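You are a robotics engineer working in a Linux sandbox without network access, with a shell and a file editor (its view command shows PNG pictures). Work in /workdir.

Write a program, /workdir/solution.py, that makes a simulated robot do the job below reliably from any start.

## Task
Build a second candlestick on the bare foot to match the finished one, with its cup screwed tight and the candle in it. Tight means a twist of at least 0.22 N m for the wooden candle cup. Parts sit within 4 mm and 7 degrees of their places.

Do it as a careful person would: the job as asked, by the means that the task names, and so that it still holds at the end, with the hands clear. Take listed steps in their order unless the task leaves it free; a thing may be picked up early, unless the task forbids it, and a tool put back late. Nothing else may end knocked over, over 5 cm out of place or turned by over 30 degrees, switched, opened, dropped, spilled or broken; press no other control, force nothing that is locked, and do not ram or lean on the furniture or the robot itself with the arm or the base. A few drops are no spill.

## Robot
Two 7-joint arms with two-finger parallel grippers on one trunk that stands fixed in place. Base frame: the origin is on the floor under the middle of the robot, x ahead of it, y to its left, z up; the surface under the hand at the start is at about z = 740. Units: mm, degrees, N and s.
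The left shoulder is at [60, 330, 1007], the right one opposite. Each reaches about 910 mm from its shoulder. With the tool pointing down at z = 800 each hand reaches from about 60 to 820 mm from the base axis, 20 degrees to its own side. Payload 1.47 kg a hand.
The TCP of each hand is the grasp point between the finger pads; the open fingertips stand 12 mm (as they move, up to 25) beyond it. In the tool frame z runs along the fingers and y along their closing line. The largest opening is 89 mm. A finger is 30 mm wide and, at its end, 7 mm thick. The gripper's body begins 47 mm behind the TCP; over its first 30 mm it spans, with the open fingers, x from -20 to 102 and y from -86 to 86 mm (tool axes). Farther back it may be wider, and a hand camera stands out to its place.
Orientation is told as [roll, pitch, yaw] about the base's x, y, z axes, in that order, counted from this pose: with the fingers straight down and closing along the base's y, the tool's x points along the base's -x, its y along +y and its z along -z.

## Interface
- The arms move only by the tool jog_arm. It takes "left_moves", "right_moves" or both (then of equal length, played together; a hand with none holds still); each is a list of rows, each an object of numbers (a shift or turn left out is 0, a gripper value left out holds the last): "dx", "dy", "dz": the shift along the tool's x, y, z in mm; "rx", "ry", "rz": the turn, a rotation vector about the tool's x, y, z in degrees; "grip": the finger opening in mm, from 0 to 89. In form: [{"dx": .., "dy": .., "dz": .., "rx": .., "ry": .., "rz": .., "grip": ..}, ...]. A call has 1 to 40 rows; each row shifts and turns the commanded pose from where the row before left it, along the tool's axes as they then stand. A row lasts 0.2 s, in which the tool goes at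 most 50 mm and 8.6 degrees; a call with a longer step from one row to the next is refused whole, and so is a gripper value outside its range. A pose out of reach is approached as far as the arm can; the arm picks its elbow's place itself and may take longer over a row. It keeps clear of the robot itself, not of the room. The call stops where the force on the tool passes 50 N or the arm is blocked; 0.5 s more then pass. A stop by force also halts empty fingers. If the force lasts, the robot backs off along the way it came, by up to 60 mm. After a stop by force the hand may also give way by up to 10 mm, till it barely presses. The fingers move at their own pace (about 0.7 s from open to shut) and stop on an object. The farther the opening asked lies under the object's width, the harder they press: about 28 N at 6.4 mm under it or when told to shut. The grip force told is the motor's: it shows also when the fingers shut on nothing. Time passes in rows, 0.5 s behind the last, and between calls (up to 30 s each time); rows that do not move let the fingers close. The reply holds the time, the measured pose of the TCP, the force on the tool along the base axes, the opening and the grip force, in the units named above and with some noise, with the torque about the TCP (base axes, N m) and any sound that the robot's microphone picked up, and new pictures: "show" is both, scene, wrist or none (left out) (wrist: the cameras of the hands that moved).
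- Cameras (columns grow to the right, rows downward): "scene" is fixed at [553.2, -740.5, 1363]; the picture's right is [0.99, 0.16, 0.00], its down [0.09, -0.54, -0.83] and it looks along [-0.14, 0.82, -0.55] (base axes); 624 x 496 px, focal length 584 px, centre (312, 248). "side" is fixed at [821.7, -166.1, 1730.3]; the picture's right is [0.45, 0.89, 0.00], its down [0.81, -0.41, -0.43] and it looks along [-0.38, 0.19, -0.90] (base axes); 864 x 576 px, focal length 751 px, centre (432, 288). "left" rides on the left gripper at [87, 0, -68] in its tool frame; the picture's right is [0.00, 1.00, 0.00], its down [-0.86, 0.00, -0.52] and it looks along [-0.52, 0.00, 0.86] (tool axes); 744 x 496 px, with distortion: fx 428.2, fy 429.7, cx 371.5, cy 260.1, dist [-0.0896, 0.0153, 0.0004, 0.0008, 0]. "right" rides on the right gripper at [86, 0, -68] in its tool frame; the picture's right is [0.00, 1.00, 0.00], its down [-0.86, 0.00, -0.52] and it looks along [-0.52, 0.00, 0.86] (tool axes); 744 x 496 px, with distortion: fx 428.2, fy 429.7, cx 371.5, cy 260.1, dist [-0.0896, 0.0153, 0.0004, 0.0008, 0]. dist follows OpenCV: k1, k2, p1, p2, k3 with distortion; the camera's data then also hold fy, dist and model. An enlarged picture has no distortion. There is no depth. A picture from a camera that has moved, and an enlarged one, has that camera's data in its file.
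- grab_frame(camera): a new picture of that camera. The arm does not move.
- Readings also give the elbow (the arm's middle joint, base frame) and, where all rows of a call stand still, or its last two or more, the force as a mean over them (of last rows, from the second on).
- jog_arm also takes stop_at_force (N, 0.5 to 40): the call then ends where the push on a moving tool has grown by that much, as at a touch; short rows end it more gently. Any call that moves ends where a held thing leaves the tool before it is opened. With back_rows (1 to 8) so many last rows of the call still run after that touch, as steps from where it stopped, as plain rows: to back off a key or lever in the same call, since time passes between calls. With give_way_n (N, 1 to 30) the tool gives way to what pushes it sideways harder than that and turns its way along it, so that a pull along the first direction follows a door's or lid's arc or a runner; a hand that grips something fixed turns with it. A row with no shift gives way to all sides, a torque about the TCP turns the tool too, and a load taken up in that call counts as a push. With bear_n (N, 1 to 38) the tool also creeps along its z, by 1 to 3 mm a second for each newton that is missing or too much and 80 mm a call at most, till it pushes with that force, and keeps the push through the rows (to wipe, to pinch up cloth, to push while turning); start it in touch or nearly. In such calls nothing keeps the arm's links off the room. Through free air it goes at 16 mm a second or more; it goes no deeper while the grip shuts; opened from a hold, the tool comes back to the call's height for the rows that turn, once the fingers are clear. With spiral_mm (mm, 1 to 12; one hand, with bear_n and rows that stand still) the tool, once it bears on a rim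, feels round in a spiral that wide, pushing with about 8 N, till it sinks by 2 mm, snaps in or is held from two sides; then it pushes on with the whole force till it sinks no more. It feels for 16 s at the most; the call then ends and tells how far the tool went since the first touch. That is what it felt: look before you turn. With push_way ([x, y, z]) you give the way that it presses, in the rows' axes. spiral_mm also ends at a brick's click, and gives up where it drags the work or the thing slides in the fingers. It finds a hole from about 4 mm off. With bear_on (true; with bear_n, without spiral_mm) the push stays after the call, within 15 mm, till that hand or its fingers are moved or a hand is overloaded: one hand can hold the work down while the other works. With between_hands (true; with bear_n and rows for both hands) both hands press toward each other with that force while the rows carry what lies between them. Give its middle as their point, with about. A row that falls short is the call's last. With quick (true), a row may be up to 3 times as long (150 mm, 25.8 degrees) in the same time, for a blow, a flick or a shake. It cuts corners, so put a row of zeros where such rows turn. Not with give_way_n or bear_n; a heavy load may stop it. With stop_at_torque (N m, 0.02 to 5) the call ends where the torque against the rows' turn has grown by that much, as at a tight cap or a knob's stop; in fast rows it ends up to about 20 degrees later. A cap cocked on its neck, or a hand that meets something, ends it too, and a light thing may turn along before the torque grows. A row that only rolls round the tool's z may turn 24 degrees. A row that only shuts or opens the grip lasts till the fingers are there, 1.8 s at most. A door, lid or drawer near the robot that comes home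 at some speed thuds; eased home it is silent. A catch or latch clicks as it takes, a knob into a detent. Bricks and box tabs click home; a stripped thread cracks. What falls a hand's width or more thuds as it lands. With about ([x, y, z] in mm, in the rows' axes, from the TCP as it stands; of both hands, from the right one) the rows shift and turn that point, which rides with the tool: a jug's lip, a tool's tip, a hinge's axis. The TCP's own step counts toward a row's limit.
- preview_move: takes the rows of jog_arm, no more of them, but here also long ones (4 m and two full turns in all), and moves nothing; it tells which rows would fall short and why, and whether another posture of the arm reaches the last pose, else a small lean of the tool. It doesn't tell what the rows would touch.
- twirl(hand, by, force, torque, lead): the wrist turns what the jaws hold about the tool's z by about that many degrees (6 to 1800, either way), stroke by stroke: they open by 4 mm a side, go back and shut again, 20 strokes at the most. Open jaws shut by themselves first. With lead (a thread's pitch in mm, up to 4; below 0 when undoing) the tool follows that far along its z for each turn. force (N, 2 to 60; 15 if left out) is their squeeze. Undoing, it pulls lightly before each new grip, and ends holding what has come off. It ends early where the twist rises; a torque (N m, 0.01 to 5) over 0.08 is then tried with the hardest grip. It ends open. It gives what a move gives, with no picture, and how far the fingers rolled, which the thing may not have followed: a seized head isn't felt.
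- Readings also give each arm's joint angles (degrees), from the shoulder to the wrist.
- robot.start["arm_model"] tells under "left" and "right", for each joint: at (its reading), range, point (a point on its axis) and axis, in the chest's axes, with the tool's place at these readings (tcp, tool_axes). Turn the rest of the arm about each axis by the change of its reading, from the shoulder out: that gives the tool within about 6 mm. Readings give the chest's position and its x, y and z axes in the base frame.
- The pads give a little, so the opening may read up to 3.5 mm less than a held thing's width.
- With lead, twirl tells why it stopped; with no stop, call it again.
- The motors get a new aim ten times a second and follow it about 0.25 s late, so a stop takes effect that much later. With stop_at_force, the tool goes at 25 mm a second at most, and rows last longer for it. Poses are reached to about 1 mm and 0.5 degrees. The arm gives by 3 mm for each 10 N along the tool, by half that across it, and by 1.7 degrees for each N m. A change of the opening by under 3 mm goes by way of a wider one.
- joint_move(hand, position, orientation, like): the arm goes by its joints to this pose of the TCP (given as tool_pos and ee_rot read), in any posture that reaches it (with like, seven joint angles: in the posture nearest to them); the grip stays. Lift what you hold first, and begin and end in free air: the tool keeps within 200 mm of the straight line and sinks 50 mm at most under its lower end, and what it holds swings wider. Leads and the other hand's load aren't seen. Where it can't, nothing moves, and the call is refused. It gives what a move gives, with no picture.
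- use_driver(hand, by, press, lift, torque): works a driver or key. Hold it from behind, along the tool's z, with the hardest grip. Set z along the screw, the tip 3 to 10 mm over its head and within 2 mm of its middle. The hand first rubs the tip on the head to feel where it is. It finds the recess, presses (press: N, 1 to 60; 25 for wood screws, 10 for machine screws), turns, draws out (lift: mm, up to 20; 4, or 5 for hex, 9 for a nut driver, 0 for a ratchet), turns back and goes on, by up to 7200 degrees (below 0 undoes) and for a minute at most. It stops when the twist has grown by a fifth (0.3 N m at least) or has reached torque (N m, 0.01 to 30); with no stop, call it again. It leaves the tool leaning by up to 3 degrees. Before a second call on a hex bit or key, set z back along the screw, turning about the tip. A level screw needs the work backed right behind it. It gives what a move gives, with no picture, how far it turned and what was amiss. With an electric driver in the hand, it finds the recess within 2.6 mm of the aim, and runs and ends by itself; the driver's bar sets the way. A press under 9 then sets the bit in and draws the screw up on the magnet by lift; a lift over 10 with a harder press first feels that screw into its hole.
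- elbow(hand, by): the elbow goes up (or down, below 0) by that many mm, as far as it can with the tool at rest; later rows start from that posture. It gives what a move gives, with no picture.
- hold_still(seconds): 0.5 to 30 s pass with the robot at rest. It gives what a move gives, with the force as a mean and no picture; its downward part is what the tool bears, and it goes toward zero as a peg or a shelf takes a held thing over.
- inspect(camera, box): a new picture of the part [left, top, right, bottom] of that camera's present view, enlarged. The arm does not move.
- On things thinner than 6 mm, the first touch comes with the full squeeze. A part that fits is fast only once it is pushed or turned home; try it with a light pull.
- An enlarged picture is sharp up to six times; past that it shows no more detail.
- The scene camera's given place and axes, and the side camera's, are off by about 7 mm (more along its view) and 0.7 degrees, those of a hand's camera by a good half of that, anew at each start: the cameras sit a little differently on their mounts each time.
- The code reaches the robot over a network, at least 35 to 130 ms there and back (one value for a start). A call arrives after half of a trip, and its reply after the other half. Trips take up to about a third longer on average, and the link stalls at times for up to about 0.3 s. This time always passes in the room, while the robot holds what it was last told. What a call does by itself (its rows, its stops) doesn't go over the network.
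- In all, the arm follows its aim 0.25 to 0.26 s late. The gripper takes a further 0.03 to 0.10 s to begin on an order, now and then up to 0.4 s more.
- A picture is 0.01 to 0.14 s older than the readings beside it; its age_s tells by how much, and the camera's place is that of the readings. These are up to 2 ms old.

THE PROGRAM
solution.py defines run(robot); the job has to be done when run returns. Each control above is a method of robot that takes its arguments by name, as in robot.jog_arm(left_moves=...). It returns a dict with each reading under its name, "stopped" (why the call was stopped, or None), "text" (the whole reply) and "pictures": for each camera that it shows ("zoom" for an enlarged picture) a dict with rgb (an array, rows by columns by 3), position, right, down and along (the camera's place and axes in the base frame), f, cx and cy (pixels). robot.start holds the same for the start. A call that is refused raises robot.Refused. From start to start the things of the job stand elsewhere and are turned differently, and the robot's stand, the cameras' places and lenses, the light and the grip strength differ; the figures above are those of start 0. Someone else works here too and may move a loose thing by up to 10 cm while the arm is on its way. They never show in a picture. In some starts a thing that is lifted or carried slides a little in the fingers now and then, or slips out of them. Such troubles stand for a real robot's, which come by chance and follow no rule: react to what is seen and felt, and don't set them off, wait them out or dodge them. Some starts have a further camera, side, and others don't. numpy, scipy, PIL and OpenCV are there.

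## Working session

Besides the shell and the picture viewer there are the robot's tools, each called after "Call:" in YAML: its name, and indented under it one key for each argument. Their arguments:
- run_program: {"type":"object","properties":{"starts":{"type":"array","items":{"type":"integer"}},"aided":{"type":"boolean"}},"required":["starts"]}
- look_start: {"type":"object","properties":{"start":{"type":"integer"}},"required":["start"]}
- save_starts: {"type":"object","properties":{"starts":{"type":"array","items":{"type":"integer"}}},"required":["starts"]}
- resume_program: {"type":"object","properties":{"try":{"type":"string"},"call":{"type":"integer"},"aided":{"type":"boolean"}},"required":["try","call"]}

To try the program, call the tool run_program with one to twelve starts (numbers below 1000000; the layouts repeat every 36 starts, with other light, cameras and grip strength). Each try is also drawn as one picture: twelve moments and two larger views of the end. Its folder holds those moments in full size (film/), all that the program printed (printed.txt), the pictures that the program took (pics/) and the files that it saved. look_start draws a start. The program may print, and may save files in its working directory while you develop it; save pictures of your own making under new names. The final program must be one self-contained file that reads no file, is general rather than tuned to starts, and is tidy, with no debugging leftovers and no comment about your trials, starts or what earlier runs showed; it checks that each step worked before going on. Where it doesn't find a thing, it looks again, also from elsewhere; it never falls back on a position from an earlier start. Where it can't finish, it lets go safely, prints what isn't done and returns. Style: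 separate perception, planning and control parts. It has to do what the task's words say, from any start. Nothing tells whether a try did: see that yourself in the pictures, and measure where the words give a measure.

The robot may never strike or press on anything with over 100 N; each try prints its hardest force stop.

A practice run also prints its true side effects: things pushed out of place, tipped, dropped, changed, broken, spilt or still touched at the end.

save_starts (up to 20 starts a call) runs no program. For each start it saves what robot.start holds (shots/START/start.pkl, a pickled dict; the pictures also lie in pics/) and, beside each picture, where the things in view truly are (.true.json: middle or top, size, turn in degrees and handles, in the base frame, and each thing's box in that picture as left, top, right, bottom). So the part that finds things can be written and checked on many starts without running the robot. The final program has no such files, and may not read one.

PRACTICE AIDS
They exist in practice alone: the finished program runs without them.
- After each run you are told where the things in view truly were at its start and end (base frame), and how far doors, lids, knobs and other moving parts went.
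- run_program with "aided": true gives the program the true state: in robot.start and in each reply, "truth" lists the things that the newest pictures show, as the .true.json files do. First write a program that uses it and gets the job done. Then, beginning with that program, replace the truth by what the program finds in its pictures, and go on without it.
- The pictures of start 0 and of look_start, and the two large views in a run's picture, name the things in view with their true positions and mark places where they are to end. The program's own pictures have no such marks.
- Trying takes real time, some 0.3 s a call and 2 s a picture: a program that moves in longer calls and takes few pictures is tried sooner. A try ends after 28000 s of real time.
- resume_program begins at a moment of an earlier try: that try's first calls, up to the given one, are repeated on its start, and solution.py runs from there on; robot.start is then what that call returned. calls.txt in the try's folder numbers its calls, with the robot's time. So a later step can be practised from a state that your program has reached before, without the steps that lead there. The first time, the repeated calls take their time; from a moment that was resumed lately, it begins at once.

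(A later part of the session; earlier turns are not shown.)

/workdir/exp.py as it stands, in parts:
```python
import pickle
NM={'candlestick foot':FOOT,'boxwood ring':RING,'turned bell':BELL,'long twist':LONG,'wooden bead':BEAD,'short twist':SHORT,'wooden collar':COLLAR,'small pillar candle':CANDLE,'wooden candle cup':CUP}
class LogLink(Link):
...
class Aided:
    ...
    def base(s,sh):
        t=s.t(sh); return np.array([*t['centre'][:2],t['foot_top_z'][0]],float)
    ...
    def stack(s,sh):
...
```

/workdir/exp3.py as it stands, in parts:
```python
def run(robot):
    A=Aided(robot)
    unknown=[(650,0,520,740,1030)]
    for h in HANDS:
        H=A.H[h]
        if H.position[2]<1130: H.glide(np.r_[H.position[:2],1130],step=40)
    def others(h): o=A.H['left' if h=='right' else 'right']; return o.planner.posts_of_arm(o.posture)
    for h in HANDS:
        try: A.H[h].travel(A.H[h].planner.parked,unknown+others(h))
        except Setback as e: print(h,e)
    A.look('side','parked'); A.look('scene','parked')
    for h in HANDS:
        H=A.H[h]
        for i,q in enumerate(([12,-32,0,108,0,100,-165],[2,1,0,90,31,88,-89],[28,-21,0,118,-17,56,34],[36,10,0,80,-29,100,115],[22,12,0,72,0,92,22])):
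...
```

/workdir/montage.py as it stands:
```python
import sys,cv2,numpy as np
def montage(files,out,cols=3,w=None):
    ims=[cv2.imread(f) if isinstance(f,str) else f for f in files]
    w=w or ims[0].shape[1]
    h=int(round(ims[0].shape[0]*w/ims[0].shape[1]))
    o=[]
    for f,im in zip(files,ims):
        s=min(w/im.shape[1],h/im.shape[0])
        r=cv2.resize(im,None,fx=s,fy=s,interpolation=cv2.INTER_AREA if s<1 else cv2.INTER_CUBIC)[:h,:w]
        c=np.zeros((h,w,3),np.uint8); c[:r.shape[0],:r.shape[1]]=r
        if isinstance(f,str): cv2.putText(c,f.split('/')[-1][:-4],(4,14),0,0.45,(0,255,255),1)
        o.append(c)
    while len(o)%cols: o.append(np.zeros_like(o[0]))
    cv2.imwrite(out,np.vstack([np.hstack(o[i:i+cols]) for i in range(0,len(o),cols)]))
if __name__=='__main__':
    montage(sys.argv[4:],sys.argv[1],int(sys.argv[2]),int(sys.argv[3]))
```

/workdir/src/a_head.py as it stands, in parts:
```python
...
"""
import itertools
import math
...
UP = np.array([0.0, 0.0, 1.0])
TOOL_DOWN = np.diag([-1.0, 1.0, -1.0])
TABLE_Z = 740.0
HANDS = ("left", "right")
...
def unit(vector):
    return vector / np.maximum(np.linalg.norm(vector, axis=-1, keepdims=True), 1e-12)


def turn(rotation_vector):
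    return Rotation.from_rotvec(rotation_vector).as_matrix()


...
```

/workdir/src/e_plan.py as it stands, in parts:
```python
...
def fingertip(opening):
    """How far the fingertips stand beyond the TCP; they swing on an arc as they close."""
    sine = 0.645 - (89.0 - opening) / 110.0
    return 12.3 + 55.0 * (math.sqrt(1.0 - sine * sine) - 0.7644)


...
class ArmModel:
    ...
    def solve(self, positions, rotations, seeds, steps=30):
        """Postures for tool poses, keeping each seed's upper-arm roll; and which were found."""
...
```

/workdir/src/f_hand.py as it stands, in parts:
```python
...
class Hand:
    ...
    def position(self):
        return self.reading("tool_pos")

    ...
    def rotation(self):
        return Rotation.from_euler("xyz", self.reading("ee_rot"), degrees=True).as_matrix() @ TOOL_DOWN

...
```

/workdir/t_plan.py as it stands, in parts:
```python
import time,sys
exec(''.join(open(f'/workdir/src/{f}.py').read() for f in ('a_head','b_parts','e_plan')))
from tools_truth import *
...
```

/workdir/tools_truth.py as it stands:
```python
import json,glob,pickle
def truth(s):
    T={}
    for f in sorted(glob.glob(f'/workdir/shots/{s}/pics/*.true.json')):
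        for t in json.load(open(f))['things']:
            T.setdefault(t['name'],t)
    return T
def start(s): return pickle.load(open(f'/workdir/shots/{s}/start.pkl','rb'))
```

View /workdir/my/rect.png

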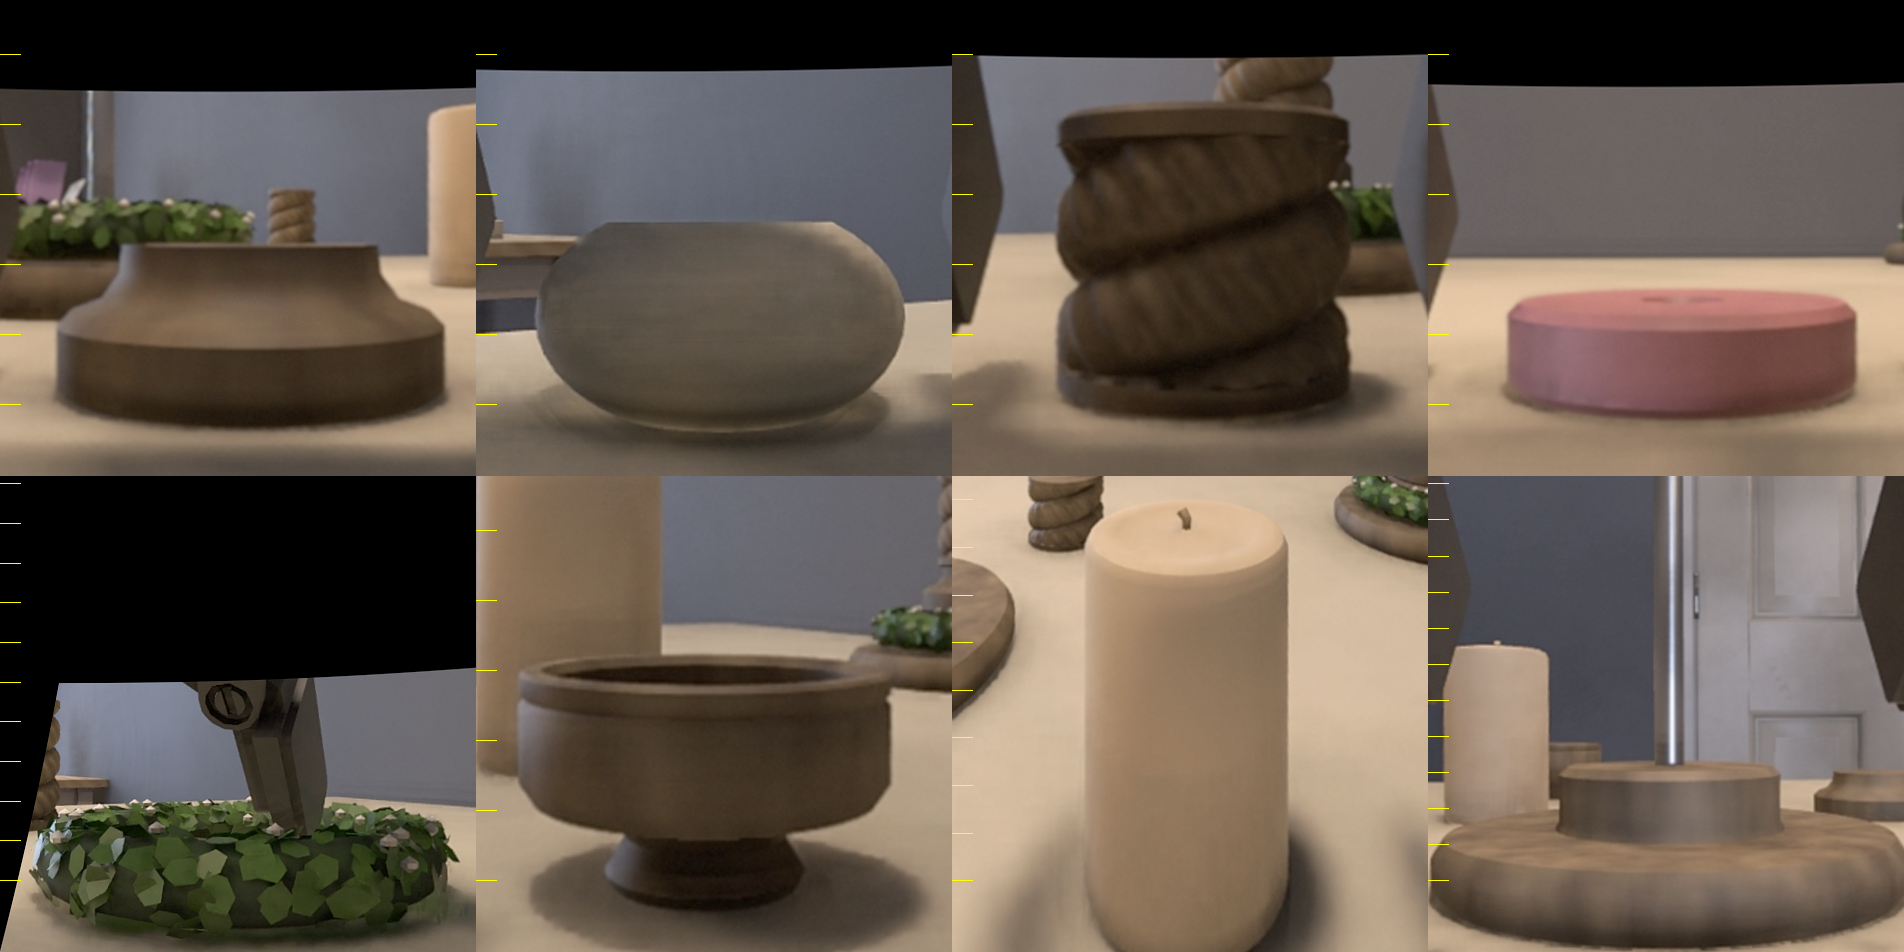

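```bash
cd /workdir && cat > src/b_parts.py <<'E'
# --------------------------------------------------------------------------------------
# The things of the job
# --------------------------------------------------------------------------------------

class Shape:
    """A turned part, given by its profile: (radius, height) from the bottom round to the top.

    The pads close on its width with their lowest corner at pad_height; roughness is how far
    its outline strays from the profile.
    """

    CELL = 0.5

    def __init__(self, name, tint, profile, width=0.0, pad_height=0.0, roughness=0.15):
        self.name, self.tint, self.width, self.pad_height = name, tint, width, pad_height
        self.roughness = roughness
        self.profile = np.array(profile, float)
        self.radius, self.height = self.profile.max(0)
        sides = np.roll(self.profile, -1, 0) - self.profile
        self.normals = unit(sides[:, ::-1] * [1.0, -1.0])
        section = np.zeros((int(self.height / self.CELL) + 2, int(self.radius / self.CELL) + 2), np.uint8)
        cv2.fillPoly(section, [np.round(self.profile / self.CELL).astype(np.int32)], 1)
        self.section = ndimage.binary_erosion(np.hstack([section[:, :1], section]))[:, 1:]

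    def contains(self, points):
        """Which points, given in the part's own frame, lie inside its material."""
        rows = np.round(points[..., 2] / self.CELL).astype(int)
        columns = np.round(np.hypot(points[..., 0], points[..., 1]) / self.CELL).astype(int)
        return self.section[np.clip(rows, 0, len(self.section) - 1),
                            np.minimum(columns, self.section.shape[1] - 1)]


def arc(middle, radii, first, last, count):
    angles = np.radians(np.linspace(first, last, count))
    return [tuple(point) for point in middle + radii * np.c_[np.cos(angles), np.sin(angles)]]


def twist_profile(length):
    return [(5, 0), (20, 0), (20, 3), (19.5, 3.5), (19.5, length - 3.5), (20, length - 3), (20, length),
            (5, length)]


DISC_TOP, BOSS_TOP, BOSS_RADIUS, ROD_TOP, ROD_RADIUS = 14.0, 30.0, 29.0, 199.5, 4.0
RING_MIDDLE, CUP_FLOOR = 40.0, 19.0
DISC_PROFILE = [(0, 0), (58, 0), (60, 3), (60, 10), (57, DISC_TOP)]

FOOT = Shape("foot", "wood", DISC_PROFILE + [
    (BOSS_RADIUS, DISC_TOP), (BOSS_RADIUS, 28), (27, BOSS_TOP), (ROD_RADIUS, BOSS_TOP),
    (ROD_RADIUS, 198), (2.7, ROD_TOP), (0, ROD_TOP)], 58.0, 17.0)
RING = Shape("ring", "green", arc((40.5, 8.5), (8.5, 8.5), -90, 240, 12), 17.0, 2.5, roughness=1.2)
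BELL = Shape("bell", "wood", [(5, 0), (26, 0), (26, 9.5), (24, 11.3), (20.3, 13.3), (18, 16.5), (17, 20),
                              (5, 20)], 52.0, 1.0)
LONG_TWIST = Shape("long twist", "wood", twist_profile(62), 40.0, 20.0, roughness=0.4)
BEAD = Shape("bead", "cream", [(5, 0), *arc((0, 13), (25, 16.6), -51.5, 51.5, 11), (5, 26)], 50.0, 2.5)
SHORT_TWIST = Shape("short twist", "wood", twist_profile(38), 40.0, 4.0, roughness=0.4)
COLLAR = Shape("collar", "pink", [(5, 0), (22.5, 0), (24, 1.5), (24, 10.5), (22.5, 12), (5, 12)], 48.0, 1.0)
CUP = Shape("cup", "wood", [(0, 0), (14.5, 0), (14.5, 2), (11.5, 8), (23.5, 12), (27.5, 16), (27.5, 31),
                            (26.5, 32), (23.5, 32), (23.5, CUP_FLOOR), (0, CUP_FLOOR)], 55.0, 10.0)
CANDLE = Shape("candle", "wax", [(0, 0), (22.5, 0), (22.5, 73), (21, 75), (0, 75)], 45.0, 35.0)
TIN = Shape("tin", "any", [(0, 0), (54, 0), (54, 118), (0, 118)], roughness=0.6)
E
cat > src/c_vision.py <<'E'
# --------------------------------------------------------------------------------------
# Perception: outlines in single pictures
# --------------------------------------------------------------------------------------

@dataclass(frozen=True)
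class Pose:
    """Where a turned part is: the middle of its underside and the way its axis points."""
    base: np.ndarray
    axis: np.ndarray = field(default_factory=UP.copy)

    def frame(self, eye):
        """The part's own axes, with x turned towards the eye."""
        side = unit(np.cross(self.axis, eye - self.base + 1e-6))
        return np.column_stack([np.cross(side, self.axis), side, self.axis])

    def middle(self, shape):
        return self.base + self.axis * shape.height / 2.0


def hidden_by(shape, pose, points, eye):
    """Which points the part hides from the eye."""
    frame = pose.frame(eye)
    local, rays = (points - pose.base) @ frame, unit(eye - points) @ frame
    flat = np.maximum(np.sum(rays[:, :2] ** 2, 1), 1e-9)
    nearest = -np.sum(local[:, :2] * rays[:, :2], 1) / flat
    spare = shape.radius ** 2 - np.sum((local[:, :2] + nearest[:, None] * rays[:, :2]) ** 2, 1)
    half = np.sqrt(np.maximum(spare, 0.0) / flat)
    ends = (np.array([0.0, shape.height]) - local[:, 2:]) / np.where(rays[:, 2:], rays[:, 2:], 1e-9)
    first = np.maximum.reduce([nearest - half, ends.min(1), np.full(len(points), 0.5)])
    last = np.minimum(nearest + half, ends.max(1))
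    distances = first[:, None] + (last - first)[:, None] * np.linspace(0.0, 1.0, 28) ** 2
    inside = shape.contains(local[:, None] + distances[..., None] * rays[:, None])
    return (last > first) & inside.any(1)


@dataclass
class Outline:
    """Points on the edges that a part shows, with the edges' run and the surface's normal."""
    points: np.ndarray
    tangents: np.ndarray
    normals: np.ndarray
    is_limb: np.ndarray

    @classmethod
    def of(cls, shape, pose, eye, spacing):
        frame = pose.frame(eye)
        distance, _, height = (eye - pose.base) @ frame
        rows = []

        def add(radius, z, angles, run, normal, is_limb):
            radial = np.c_[np.cos(angles), np.sin(angles), 0.0 * angles]
            tangents = np.cross(UP, radial) if run is None else run[0] * radial + run[1] * UP
            rows.append(np.c_[np.reshape(radius, (-1, 1)) * radial + np.reshape(z, (-1, 1)) * UP, tangents,
                              normal[0] * radial + normal[1] * UP, np.broadcast_to(is_limb, len(angles))])

        for index, (radius, z) in enumerate(shape.profile):
            before, after = shape.normals[index - 1], shape.normals[index]
            if radius > 0 and before[0] * after[1] > before[1] * after[0]:
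                count = int(2.0 * math.pi * radius / spacing) + 4
                angles = (np.arange(count) + 0.37 * index) * 2.0 * math.pi / count
                faces = [n[0] * (distance * np.cos(angles) - radius) + n[1] * (height - z) > 0
                         for n in (before, after)]
                limb = faces[0] != faces[1]
                keep = limb | (faces[0] & faces[1] & (before @ after < 0.5))
                add(radius, z, angles[keep], None, before + after, limb[keep])
            run = shape.profile[(index + 1) % len(shape.profile)] - (radius, z)
            if after[0] > 0.05:
                cosine = (radius - after[1] * (height - z) / after[0]) / max(distance, 1e-6)
                length = np.linalg.norm(run) * math.sqrt(distance ** 2 / (distance ** 2 + (height - z) ** 2))
                count = round(length / spacing)
                if abs(cosine) < 1.0 and count:
                    shares = np.tile((np.arange(count) + 0.5) / count, 2)
                    add(radius + shares * run[0], z + shares * run[1],
                        np.repeat([math.acos(cosine), -math.acos(cosine)], count), unit(run), after, True)
        rows = np.vstack(rows)
        outline = cls(pose.base + rows[:, :3] @ frame.T, rows[:, 3:6] @ frame.T, rows[:, 6:9] @ frame.T,
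                      rows[:, 9] > 0)
        return outline.where(~hidden_by(shape, pose, outline.points, eye))

    def where(self, keep):
        return Outline(self.points[keep], self.tangents[keep], self.normals[keep], self.is_limb[keep])


class Picture:
    """One camera frame: where points appear in it, and what is seen there."""

    def __init__(self, camera, data, mounts):
        self.camera, self.mounts = camera, mounts
        self.given_position = np.array(data["position"], float)
        self.given_axes = Rotation.from_matrix(
            np.column_stack([data["right"], data["down"], data["along"]])).as_matrix()
        self.focal = np.array([data["f"], data.get("fy", data["f"])], float)
        self.centre = np.array([data["cx"], data["cy"]], float)
        self.distortion = np.array(data.get("dist", np.zeros(5)), float)
        self.colours = np.asarray(data["rgb"], np.float32)
        self.usable = np.zeros(self.colours.shape[:2], np.uint8)
        self.usable[3:-3, 3:-3] = 1

    @property
    def eye(self):
        return self.given_position + self.given_axes @ self.mounts[self.camera][:3]

    @property
    def axes(self):
        return self.given_axes @ turn(self.mounts[self.camera][3:])

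    def project(self, points):
        local = (points - self.eye) @ self.axes
        flat = np.clip(local[..., :2] / np.maximum(local[..., 2:], 1.0), -1.4, 1.4)
        k1, k2, p1, p2, k3 = self.distortion
        x, y = flat[..., 0], flat[..., 1]
        r2 = x * x + y * y
        gain = 1.0 + r2 * (k1 + r2 * (k2 + r2 * k3))
        return self.centre + self.focal * np.stack([x * gain + 2 * p1 * x * y + p2 * (r2 + 2 * x * x),
                                                    y * gain + 2 * p2 * x * y + p1 * (r2 + 2 * y * y)], -1)

    def pixels_per_mm(self, point):
        return self.focal[0] / max((point - self.eye) @ self.axes[:, 2], 20.0)

    def cover(self, points, margin=0):
        """Leaves the convex hull of the points out of all measurements."""
        hull = cv2.convexHull(np.round(self.project(points)).astype(np.int32))
        cv2.fillConvexPoly(self.usable, hull, 0)
        cv2.polylines(self.usable, [hull], True, 0, 2 * margin + 1)

    def shows(self, pixels):
        columns, rows = np.moveaxis(np.round(pixels).astype(int), -1, 0)
        return self.usable[np.clip(rows, 0, self.usable.shape[0] - 1),
                           np.clip(columns, 0, self.usable.shape[1] - 1)] > 0

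    def sample(self, image, pixels):
        flat = pixels.reshape(len(pixels), -1, 2).astype(np.float32)
        values = cv2.remap(image, flat, None, cv2.INTER_LINEAR, borderMode=cv2.BORDER_REPLICATE)
        return values.reshape(*pixels.shape[:-1], -1)

    @functools.cached_property
    def greenness(self):
        red, green, blue = np.moveaxis(cv2.GaussianBlur(self.colours, (0, 0), 0.7), -1, 0)
        return (green - red) / (red + green + blue + 20.0)

    def edges(self, shape, pose, others=(), density=45):
        """The visible outline, its pixels and the outward directions across it."""
        scale = self.pixels_per_mm(pose.middle(shape))
        outline = Outline.of(shape, pose, self.eye, max(2.0 / scale, 6.3 * min(shape.radius, 35.0) / density))
        keep = outline.points[:, 2] > TABLE_Z + 2.0
        for other, its_pose in others:
            keep &= ~hidden_by(other, its_pose, outline.points, self.eye)
        outline = outline.where(keep)
        pixels = self.project(outline.points)
        along = unit(self.project(outline.points + 0.1 * outline.tangents) - pixels)
        across = along[:, ::-1] * [1.0, -1.0]
        outward = np.sum((self.project(outline.points + 0.1 * outline.normals) - pixels) * across, 1)
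        across *= np.where(outward < 0, -1.0, 1.0)[:, None]
        keep = self.shows(pixels)
        return outline.where(keep), pixels[keep], across[keep], keep.mean() if len(keep) else 0.0

    def edge_strength(self, shape, pixels, across, offsets, blur):
        """How much of an edge lies at each offset across the outline; 1 is a clear one."""
        along = across[:, ::-1] * [1.0, -1.0]
        step = offsets[1] - offsets[0]
        margin = int(3.0 * blur / step) + 1
        wide = np.arange(-margin, len(offsets) + margin) * step + offsets[0]
        grid = (pixels[:, None, None] + wide[:, None, None] * across[:, None, None]
                + np.linspace(-2.0, 2.0, 5)[:, None] * blur * along[:, None, None])
        values = self.sample(self.greenness if shape.tint == "green" else self.colours, grid).mean(2)
        slope = ndimage.gaussian_filter1d(values, blur / step, 1, order=1) * (math.hypot(blur, 0.9) / step)
        if shape.tint == "green":
            strength = np.maximum(-slope[..., 0], 0.0) / 0.015
        else:
            strength = np.linalg.norm(slope, axis=2) / (0.04 * values.mean((1, 2))[:, None] + 1.5)
        return strength[:, margin:-margin]


@dataclass
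class Fit:
    """A part's pose as one picture shows it."""
    pose: Pose
    support: float
    visible: float
    point: np.ndarray = None
    information: np.ndarray = None


def fit_outline(picture, shape, pose, doubt, others=(), swings=(), slides=None):
    """Moves a part until its outline lies on the picture's edges.

    The pose may be off by about doubt mm; it may also turn about the swings, each a rotation
    vector as long as the turn is likely. With slides it shifts along those directions only.
    """
    slides = np.eye(3) if slides is None else np.array(slides)
    scale = picture.pixels_per_mm(pose.middle(shape))
    blur = max(0.7, 0.7 * shape.roughness * scale)
    noise = math.hypot(0.3, shape.roughness * scale)
    spreads = np.r_[np.full(len(slides), max(doubt, 2.0)), np.ones(len(swings)), 0.5 * noise]
    total, reach = np.zeros(len(spreads)), max(1.5 * doubt * scale, 4.0 * noise)
    for attempt in range(7):
        outline, pixels, across, visible = picture.edges(shape, pose, others, 110)
        if len(pixels) < 12:
            return Fit(pose, 0.0, 0.0)
        pivot = outline.points.mean(0)
        moves = [*slides, *(np.cross(swing, outline.points - pivot) for swing in swings)]
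        jacobian = np.column_stack([np.sum((picture.project(outline.points + 0.1 * move) - pixels) * across, 1)
                                    * 10.0 for move in moves] + [outline.is_limb])
        offsets = np.arange(-reach, reach + 0.25, max(0.25, blur / 3.0))
        strength = picture.edge_strength(shape, pixels, across, offsets, blur)
        if attempt == 0:
            step = best_shift(jacobian, offsets, strength, spreads)
            reach = 5.0 * noise + 0.15 * reach
        else:
            found, weight = nearest_edges(offsets, strength, reach)
            found -= total[-1] * outline.is_limb
            step = np.zeros(len(spreads))
            for _ in range(4):
                trust = weight / (1.0 + ((found - jacobian @ step) / (0.25 * reach)) ** 2) ** 2 / noise ** 2
                normal = (jacobian.T * trust) @ jacobian * 0.3 + np.diag(spreads ** -2.0)
                step = np.linalg.solve(normal, (jacobian.T * trust) @ found * 0.3 - total / spreads ** 2)
            reach = max(5.0 * noise, 0.7 * reach)
        total += step
        spin = turn(step[len(slides):-1] @ np.reshape(swings, (-1, 3)))
        pose = Pose(pivot + step[:len(slides)] @ slides + spin @ (pose.base - pivot), spin @ pose.axis)
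    support = np.mean(weight * (np.abs(found - jacobian @ step) < 2.5 * noise))
    count = len(slides)
    information = slides.T @ np.linalg.inv(np.linalg.inv(normal)[:count, :count]) @ slides
    return Fit(pose, float(support), visible, pivot + step[:count] @ slides, information)


def best_shift(jacobian, offsets, strength, spreads):
    """The step, among those that move the outline the most, that meets the most edges."""
    scaled = jacobian[:, :-1] * spreads[:-1]
    _, sizes, ways = np.linalg.svd(scaled, full_matrices=False)
    counts = np.clip(sizes / math.sqrt(len(scaled)) * 1.5 / (offsets[1] - offsets[0]) / 2.0, 0, 20).astype(int)
    counts[2:] = np.minimum(counts[2:], 4)
    trials = np.array(list(itertools.product(*(np.linspace(-1.5, 1.5, 2 * n + 1) if n else [0.0]
                                               for n in counts)))) @ ways
    index = np.round((trials @ scaled.T - offsets[0]) / (offsets[1] - offsets[0])).astype(int)
    met = np.tanh(strength)[np.arange(len(scaled)), np.clip(index, 0, len(offsets) - 1)].mean(1)
    return np.r_[trials[np.argmax(met - 0.01 * np.sum(trials ** 2, 1))] * spreads[:-1], 0.0]


def nearest_edges(offsets, strength, reach):
    """For each line across the outline, where its likeliest edge is and how clear."""
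    before, peak, after = strength[:, :-2], strength[:, 1:-1], strength[:, 2:]
    merit = np.where((peak > before) & (peak >= after), np.sqrt(np.minimum(peak, 4.0)), 0.0)
    merit *= np.exp(-2.0 * (offsets[1:-1] / reach) ** 2)
    rows, best = np.arange(len(strength)), merit.argmax(1)
    before, peak, after = before[rows, best], peak[rows, best], after[rows, best]
    between = np.clip(0.5 * (after - before) / np.maximum(2.0 * peak - before - after, 1e-6), -0.5, 0.5)
    clear = np.clip((peak - 0.2) / 0.6, 0.0, 1.0) * (merit[rows, best] > 0)
    return offsets[1:-1][best] + between * (offsets[1] - offsets[0]), clear


E
sed -i 's/^import itertools/import functools\nimport itertools/' src/a_head.py
sed -i 's/\bLONG\b/LONG_TWIST/g; s/\bSHORT\b/SHORT_TWIST/g' exp.py exp3.py t_plan.py
cat > dev.py <<'E'
"""offline helpers: from dev import *"""
import pickle,json,glob,time,os,sys
def _src(*names): return ''.join(open(f'/workdir/src/{f}.py').read() for f in names if os.path.exists(f'/workdir/src/{f}.py'))
open('/workdir/my/_all.py','w').write(_src('a_head','b_parts','c_vision','d_scene','e_plan','f_hand','g_job'))
sys.path.insert(0,'/workdir/my')
from _all import *
from montage import montage
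from tools_truth import truth,start
np.set_printoptions(precision=2,suppress=True,linewidth=170)
NM={'candlestick foot':FOOT,'boxwood ring':RING,'turned bell':BELL,'long twist':LONG_TWIST,'wooden bead':BEAD,'short twist':SHORT_TWIST,'wooden collar':COLLAR,'small pillar candle':CANDLE,'wooden candle cup':CUP,'wood stain tin':TIN}
def loadpic(f):
    d=json.load(open(f[:-4]+'.json')); d['rgb']=cv2.imread(f)[...,::-1].copy(); return d
def draw(pic,items,box=None,k=3):
    """items: (shape,pose,colour)"""
    P=[(pic.edges(s,p,(),110)[1],c) for s,p,c in items]
    if box is None:
        A=np.vstack([p for p,c in P]+[pic.project(items[0][1].base[None])]); m=(A.min(0)+A.max(0))/2; h=max((A.max(0)-A.min(0)).max()*0.65,20); k=200/h; box=(m[0]-h,m[1]-h,m[0]+h,m[1]+h)
    M=np.array([[k,0,-box[0]*k],[0,k,-box[1]*k]],float)
    im=cv2.warpAffine((255*(pic.colours[...,::-1]/255)**0.75*(0.6+0.4*pic.usable[...,None])).astype('u1'),M,(int((box[2]-box[0])*k),int((box[3]-box[1])*k)),flags=cv2.INTER_CUBIC)
    for p,c in P:
        for q in p@M[:,:2].T+M[:,2]: cv2.circle(im,(int(q[0]*16),int(q[1]*16)),14,c,-1,cv2.LINE_AA,4)
    return im
def label(im,t):
    cv2.putText(im,t,(3,14),0,0.5,(0,0,0),3); cv2.putText(im,t,(3,14),0,0.5,(0,255,255),1); return im
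E
cat > t_fit.py <<'E'
from dev import *
L=pickle.load(open('runs/018_start12/log.pkl','rb'))
mounts={c:np.zeros(6) for c in ('left','right','scene','side')}
ims=[]
for tag,r in L:
    cam,d=list(r['pictures'].items())[0]; pic=Picture(cam,d,mounts)
    for t in r['truth']:
        sh=NM.get(t['name'])
        if sh is None: continue
        if tag=='hover '+sh.name or (tag=='survey 2' and cam=='left'):
            p=Pose(np.array([*t['centre'][:2],740.])); t0=time.time(); f=fit_outline(pic,sh,p,5.)
            if f.point is None: continue
            print(tag,cam,sh.name,f.pose.base-p.base,round(f.support,2),round(f.visible,2),np.linalg.eigvalsh(f.information)**-.5,round(time.time()-t0,2))
            ims.append(label(draw(pic,[(sh,f.pose,(0,255,0))]),sh.name))
montage(ims,'my/fit.png',6,320)
E
python3 t_fit.py
```

```text
survey 2 left foot [ 1.28 -0.55  7.  ] 0.85 1.0 [1.09 0.08 0.06] 0.21
survey 2 left ring [3.7  1.73 4.1 ] 0.99 0.81 [3.49 0.54 0.32] 0.12
survey 2 left bell [ 0.51  1.82 11.54] 0.83 1.0 [3.36 0.14 0.11] 0.1
survey 2 left long twist [-0.25 -0.23  8.19] 0.99 1.0 [3.19 0.14 0.13] 0.09
survey 2 left bead [1.78 2.38 3.2 ] 0.93 1.0 [3.29 0.15 0.12] 0.09
survey 2 left short twist [ 3.01 -0.42  5.88] 0.93 1.0 [3.67 0.16 0.14] 0.1
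survey 2 left collar [ 1.34 -1.18  1.7 ] 0.86 1.0 [3.31 0.19 0.13] 0.08
survey 2 left candle [ 3.39 -3.89  4.53] 0.68 1.0 [3.07 0.16 0.14] 0.08
survey 2 left cup [-0.51  0.9  -1.78] 0.62 0.71 [3.1  0.2  0.14] 0.09
hover foot left foot [-0.21  8.66  2.34] 0.79 0.74 [0.31 0.04 0.04] 0.5
hover ring left ring [-4.88  6.04  4.37] 1.0 1.0 [1.06 0.31 0.23] 0.12
hover bell left bell [-8.74 -0.96  3.77] 0.67 1.0 [0.41 0.06 0.05] 0.29
hover long twist right long twist [-1.86  3.32 -3.08] 0.94 1.0 [1.04 0.11 0.09] 0.46
hover bead left bead [-2.52  7.    4.62] 0.63 1.0 [0.46 0.07 0.06] 0.25
hover short twist left short twist [-4.19  5.06  2.75] 0.93 1.0 [0.71 0.09 0.07] 0.51
hover collar left collar [1.21 7.71 4.24] 0.81 1.0 [0.49 0.06 0.04] 0.24
hover cup right cup [ 1.79  6.47 -2.11] 0.89 1.0 [0.4  0.07 0.04] 0.37
hover candle right candle [ 3.52  7.7  -4.37] 0.95 1.0 [0.58 0.07 0.04] 0.29
```

View /workdir/my/fit.png

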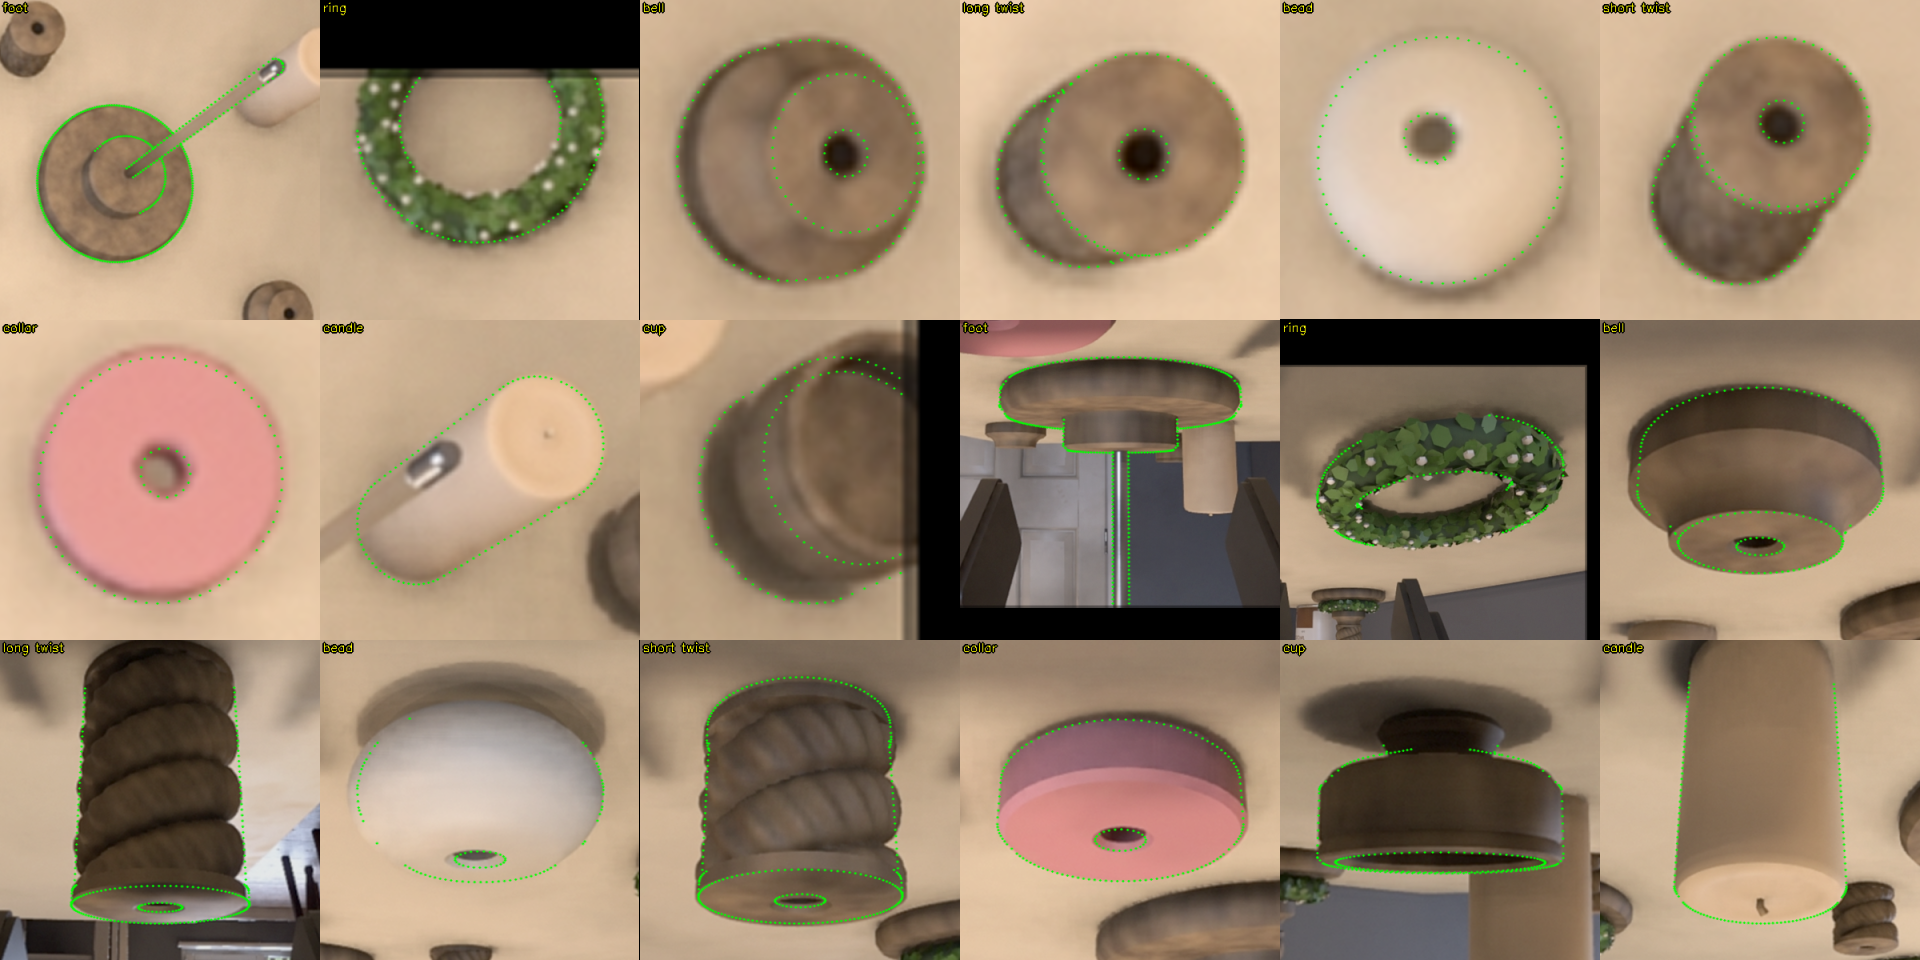

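```bash
cd /workdir && python3 - <<'E'
s=open('src/c_vision.py').read()
s=s.replace("""        rows = []

        def add(""","""        rows, travelled = [], 0.5

        def add(""")
s=s.replace("""                length = np.linalg.norm(run) * math.sqrt(distance ** 2 / (distance ** 2 + (height - z) ** 2))
                count = round(length / spacing)
""","""                length = np.linalg.norm(run) * distance / math.hypot(distance, height - z)
                count, travelled = divmod(travelled + length / spacing, 1.0)
                count = int(count)
""")
s=s.replace("def edges(self, shape, pose, others=(), density=45):","def edges(self, shape, pose, others=(), density=40, floor=TABLE_Z):")
s=s.replace("keep = outline.points[:, 2] > TABLE_Z + 2.0","keep = outline.points[:, 2] > floor + 2.0")
a=s.index('def fit_outline'); b=s.index('def nearest_edges')
s=s[:a]+'''def fit_outline(picture, shape, pose, slides, swings=(), others=()):
    """Moves a part until its outline lies on the picture's edges.

    Slides are shifts and swings rotation vectors, each as long as it is likely to be needed.
    """
    slides, swings = np.reshape(slides, (-1, 3)), np.reshape(swings, (-1, 3))
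    count, start = len(slides), pose
    scale = picture.pixels_per_mm(pose.middle(shape))
    blur = max(0.7, 0.7 * shape.roughness * scale)
    noise = math.hypot(0.3, shape.roughness * scale)
    total = np.zeros(count + len(swings) + 1)
    for share in (1.0, 0.3, 0.0, 0.0, 0.0):
        outline, pixels, across, visible = picture.edges(shape, pose, others, 110,
                                                         TABLE_Z + pose.base[2] - start.base[2])
        if len(pixels) < 12:
            return Fit(start, 0.0, 0.0)
        pivot = outline.points.mean(0)
        moves = [*slides, *(np.cross(swing, outline.points - pivot) for swing in swings)]
        jacobian = np.column_stack([np.sum((picture.project(outline.points + 0.05 * move) - pixels) * across, 1)
                                    * 20.0 for move in moves] + [0.5 * noise * outline.is_limb])
        pixels = pixels + (total[-1] * jacobian[:, -1:]) * across
        reach = 5.0 * noise + 2.5 * share * np.linalg.norm(jacobian, axis=1).max()
        offsets = np.arange(-reach, reach + 0.25, max(0.25, blur / 3.0))
        strength = picture.edge_strength(shape, pixels, across, offsets, blur)
        if share:
            step = share * np.r_[best_shift(share * jacobian[:, :-1], offsets, strength), 0.0]
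        else:
            found, clear = nearest_edges(offsets, strength, reach)
            step = np.zeros(len(total))
            for _ in range(4):
                trust = 0.3 * clear / (noise + (found - jacobian @ step) ** 2 / (2.0 * noise)) ** 2
                normal, pull = (jacobian.T * trust) @ jacobian, (jacobian.T * trust) @ found
                caution = np.r_[np.full(count, 0.05), np.ones(len(total) - count)]
                step = np.linalg.solve(normal + np.diag(caution), pull - caution * total)
        total += step
        spin = turn(step[count:-1] @ swings)
        pose = Pose(pivot + step[:count] @ slides + spin @ (pose.base - pivot), spin @ pose.axis)
    support = np.mean(clear * (np.abs(found - jacobian @ step) < 2.5 * noise))
    covariance = slides.T @ np.linalg.inv(normal + np.diag(caution))[:count, :count] @ slides
    return Fit(pose, float(support), visible, pivot + step[:count] @ slides, covariance)


def best_shift(jacobian, offsets, strength):
    """The step, tried on a grid, by which the outline meets the most edges."""
    _, sizes, ways = np.linalg.svd(jacobian, full_matrices=False)
    pitch = offsets[1] - offsets[0]
    wanted = 2.5 * sizes / math.sqrt(len(jacobian)) / pitch
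    coarseness = 2.0
    while np.prod(2 * np.round(wanted / coarseness) + 1) > 3000:
        coarseness *= 1.2
    ranges = [np.linspace(-2.5, 2.5, 2 * n + 1) if n else [0.0]
              for n in np.round(wanted / coarseness).astype(int)]
    trials = np.stack(np.meshgrid(*ranges), -1).reshape(-1, len(ranges)) @ ways
    met = ndimage.gaussian_filter1d(np.tanh(strength), 0.5 * coarseness, 1)
    index = np.clip(np.round((trials @ jacobian.T - offsets[0]) / pitch).astype(int), 0, len(offsets) - 1)
    merit = met[np.arange(len(jacobian)), index].mean(1)
    return trials[np.argmax(merit * (1.0 - 0.01 * np.sum(trials ** 2, 1)))]


'''+s[b:]
s=s.replace("    information: np.ndarray = None","    covariance: np.ndarray = None")
s=s.replace('''    def edges(self''','''    @functools.cached_property
    def edge_map(self):
        """For each pixel and each of eight directions, how clearly an edge runs across it."""
        smooth = cv2.GaussianBlur(self.colours, (0, 0), 0.8)
        gain = 1.0 / (0.25 * cv2.blur(smooth.mean(2), (7, 7)) + 9.0)
        right, down = (cv2.Sobel(smooth, cv2.CV_32F, *order) for order in ((1, 0), (0, 1)))
        slopes = np.stack([np.linalg.norm(math.cos(angle) * right + math.sin(angle) * down, axis=2)
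                           for angle in np.arange(8) * math.pi / 8.0], -1)
        return np.tanh(np.maximum(slopes - 1.3 * np.roll(slopes, 4, 2), 0.0) * gain[..., None]).astype(np.float16)

    def edges(self''')
s=s.replace('''    def shows(self''','''    def cover_fingers(self, position, rotation, opening):
        """Leaves out the fingers of the hand that carries this camera."""
        half, tip = opening / 2.0, fingertip(opening)
        for side in (-1.0, 1.0):
            pad = [(x, half + y, tip - z) for x in (-15, 15) for y, z in ((0, 0), (7, 0), (0, 38), (9, 38))]
            link = [(x, half + y, tip - z) for x in (-12, 12) for y, z in ((0, 30), (10, 16), (22, 36), (45, 62), (0, 62))]
            for corners in (pad, link):
                self.cover(position + (np.array(corners) * [1.0, side, 1.0]) @ rotation.T,
                           6 if self.mounts[self.camera].any() else 25)

    def shows(self''')
open('src/c_vision.py','w').write(s)
E
cat > src/d_scene.py <<'E'
# --------------------------------------------------------------------------------------
# Perception: the table and what is on it
# --------------------------------------------------------------------------------------

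class Adjustment:
    """Finds the cameras' mounting errors and the things' places together, by least squares."""

    def __init__(self, cameras):
        self.columns = {camera: 6 * index + np.arange(6) for index, camera in enumerate(cameras)}
        self.spreads = np.concatenate([np.repeat([4.0, 0.006] if camera in HANDS else [7.0, 0.012], 3)
                                       for camera in cameras])
        self.guesses = np.zeros(len(self.spreads))
        self.mounts = {camera: np.zeros(6) for camera in cameras}
        self.equations = []
        self.solve()

    def add_place(self, position, spread):
        """Adds the two unknowns of a place on the table, and returns their columns."""
        self.guesses = np.r_[self.guesses, position[:2]]
        self.spreads = np.r_[self.spreads, spread, spread]
        self.solve(rounds=0)
        return len(self.spreads) - 2 + np.arange(2)

    def tie(self, place, other, spread):
        """Notes that two places are likely the same."""
        self.equations.append((np.r_[place, other], np.hstack([np.eye(2), -np.eye(2)]) / spread, np.zeros(2)))

    def slopes(self, picture, point):
        """How a point moves in the camera's frame with its place and the camera's mount."""
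        local = (point - picture.eye) @ picture.axes
        return local, np.hstack([picture.given_axes.T[:, :2], -np.eye(3), np.cross(np.eye(3), local)])

    def doubt(self, picture, place, point, least):
        """Three shifts, each as long as the point is likely to seem out of place that way."""
        columns = np.r_[place, self.columns[picture.camera]]
        slopes = picture.given_axes @ self.slopes(picture, point)[1]
        sizes, ways = np.linalg.eigh(slopes @ self.covariance[np.ix_(columns, columns)] @ slopes.T)
        return (ways * np.sqrt(sizes + least ** 2)).T

    def add_sighting(self, picture, place, level, fit):
        """Notes where a picture shows a part whose base is at the place, at the given level."""
        local, slopes = self.slopes(picture, fit.point)
        distance = np.linalg.norm(local)
        covariance = (picture.axes.T @ fit.covariance @ picture.axes + np.outer(local, local) * 0.008 ** 2
                      + np.eye(3) * (0.15 ** 2 + (0.0004 * distance) ** 2))
        weights = np.linalg.inv(np.linalg.cholesky(covariance)) * fit.support
        known = picture.given_axes.T @ (fit.point - fit.pose.base + level * UP - picture.given_position)
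        self.equations.append((np.r_[place, self.columns[picture.camera]], weights @ slopes,
                               weights @ (local - known)))

    def solve(self, rounds=8):
        trust = getattr(self, "trust", np.ones(0))
        trust = np.r_[trust, np.ones(len(self.equations))][:len(self.equations)]
        for remaining in range(rounds, -1, -1):
            normal, pull = np.diag(self.spreads ** -2.0), self.guesses / self.spreads ** 2
            for weight, (columns, rows, values) in zip(trust, self.equations):
                normal[np.ix_(columns, columns)] += weight * rows.T @ rows
                pull[columns] += weight * rows.T @ values
            self.covariance = np.linalg.inv(normal)
            self.values = self.covariance @ pull
            if remaining:
                self.misses = np.array([np.linalg.norm(rows @ self.values[columns] - values)
                                        for columns, rows, values in self.equations])
                trust = 1.0 / (1.0 + (self.misses / 2.5) ** 2)
        self.trust = trust
        for camera, columns in self.columns.items():
            self.mounts[camera] = self.values[columns]


E
cat > t_ba.py <<'E'
from dev import *
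def hand_pose(r,h): return np.array(r[h+'_tool_pos']),Rotation.from_euler('xyz',r[h+'_ee_rot'],degrees=True).as_matrix()@TOOL_DOWN,r[h+'_opening']
def calibrate(path,verbose=True):
    L=pickle.load(open(path,'rb'))
    A=Adjustment(('left','right','scene','side')); places={}; 
    for rnd in range(3):
        A.equations=[]; rec=[]; A.trust=np.ones(0)
        for tag,r in L:
            cam,d=list(r['pictures'].items())[0]
            if not tag or tag.startswith(('over','low')) or (rnd==0 and not tag.startswith(('survey','parked'))): continue
            pic=Picture(cam,d,A.mounts)
            if cam in HANDS: pic.cover_fingers(*hand_pose(r,cam))
            T=[(NM[t['name']],t) for t in r['truth'] if t['name'] in NM and abs(t['foot_top_z'][0]-740)<1 and NM[t['name']] is not TIN]
            for sh,t in T:
                key=(sh.name,*t['centre'][:2])
                if key not in places:
                    keep=A.values.copy(),dict(A.mounts),A.covariance
                    places[key]=A.add_place(t['centre'],30); A.mounts.update(keep[1]); A.values[:len(keep[0])]=keep[0]
                p=Pose(np.array([*A.values[places[key]],740.]))
                if np.linalg.norm(p.base-pic.eye)>(1200 if cam not in HANDS else 800): continue
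                others=[(s2,Pose(np.array([*t2['centre'][:2],740.]))) for s2,t2 in T if s2 is not sh]
                f=fit_outline(pic,sh,p,np.eye(3)*(5 if rnd==0 else 1.2),others=others)
                if f.support>0.5 and f.visible>0.6: A.add_sighting(pic,places[key],740.,f); rec.append((tag,pic,sh,key,f,p,others))
        A.solve(); 
        E=np.array([A.values[c]-k[1:] for k,c in places.items()])
        if verbose: print(rnd,len(rec),'miss',np.percentile(A.misses,[50,90]),'rms',np.sqrt((E**2).mean()).round(2),'L',A.mounts['left']*[1,1,1,57,57,57],'R',A.mounts['right']*[1,1,1,57,57,57])
    return A,places,rec
if __name__=='__main__':
    for s in sys.argv[1:]:
        A,places,rec=calibrate(f'runs/{s}/log.pkl')
        for tag,pic,sh,key,f,p,_ in rec:
            if tag=='hover '+sh.name: print('   ',tag,pic.camera,(f.pose.base-np.r_[A.values[places[key]],740])@pic.axes,round(f.support,2),A.values[places[key]]-key[1:])
E
time python3 t_ba.py 018_start12 018_start32
```

```text
0 69 miss [1.98 4.26] rms 1.53 L [-0.93  1.37 11.9   0.06  0.22  0.15] R [-1.03  2.61 -7.41  0.1   0.31 -0.14]
1 162 miss [2.24 5.62] rms 0.93 L [-0.61 -1.63  9.09 -0.27  0.13  0.19] R [-0.43  1.03 -9.28 -0.09  0.24 -0.08]
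2 166 miss [2.18 5.94] rms 0.93 L [-0.59 -1.73  8.97 -0.28  0.13  0.19] R [-0.59  0.78 -9.44 -0.11  0.26 -0.07]
    hover foot left [0.07 0.02 0.9 ] 0.94 [-1.07 -0.14]
    hover ring left [-0.59  0.9  -0.57] 1.0 [-0.73 -0.55]
    hover bell left [-0.22  0.3  -3.65] 0.88 [-1.35 -0.06]
    hover long twist right [ 0.17 -0.77 -1.43] 0.96 [-1.26 -0.57]
    hover bead left [ 0.11  1.42 -3.18] 0.73 [-1.31 -0.03]
    hover short twist left [ 0.46 -0.63 -0.81] 0.94 [-1.35 -0.08]
    hover collar left [ 0.29  0.47 -2.16] 0.86 [-0.92 -0.12]
    hover cup right [ 0.04  0.38 -1.13] 0.88 [-2.01 -0.54]
    hover candle right [0.27 0.16 1.16] 0.95 [-0.95 -0.5 ]
0 78 miss [1.74 3.59] rms 0.77 L [ 1.1  -0.79 -0.54  0.   -0.35  0.13] R [ 1.11  2.83  0.87 -0.02 -0.48  0.34]
1 157 miss [1.9 3.9] rms 0.51 L [-0.03 -0.31 -0.63  0.07 -0.24  0.06] R [ 0.01  2.12  0.14 -0.11 -0.37  0.34]
2 155 miss [1.9  3.86] rms 0.5 L [-0.07 -0.32 -0.59  0.07 -0.24  0.06] R [ 0.07  2.09  0.13 -0.11 -0.38  0.33]
    hover foot right [ 0.52 -0.25  1.34] 0.88 [-0.78 -0.29]
    hover ring right [-0.   -0.83  3.74] 0.91 [-0.34 -0.13]
    hover bell right [-0.08  0.42 -5.58] 0.88 [-0.96 -0.34]
    hover long twist left [-0.27 -1.13 -1.53] 0.94 [-0.64 -0.2 ]
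    hover bead left [ 0.22  0.13 -3.43] 0.89 [-0.5   0.34]
    hover short twist left [-0.39 -1.1  -1.94] 0.97 [0.39 0.43]
    hover collar right [ 0.21  0.4  -1.96] 0.86 [-0.4  -0.54]
    hover cup right [ 0.08  0.08 -1.12] 0.9 [-0.58  0.19]
    hover candle left [ 0.   -0.16  0.96] 0.85 [-0.75 -0.3 ]
real	1m59.556s
user	2m11.529s
sys	0m1.068s
```

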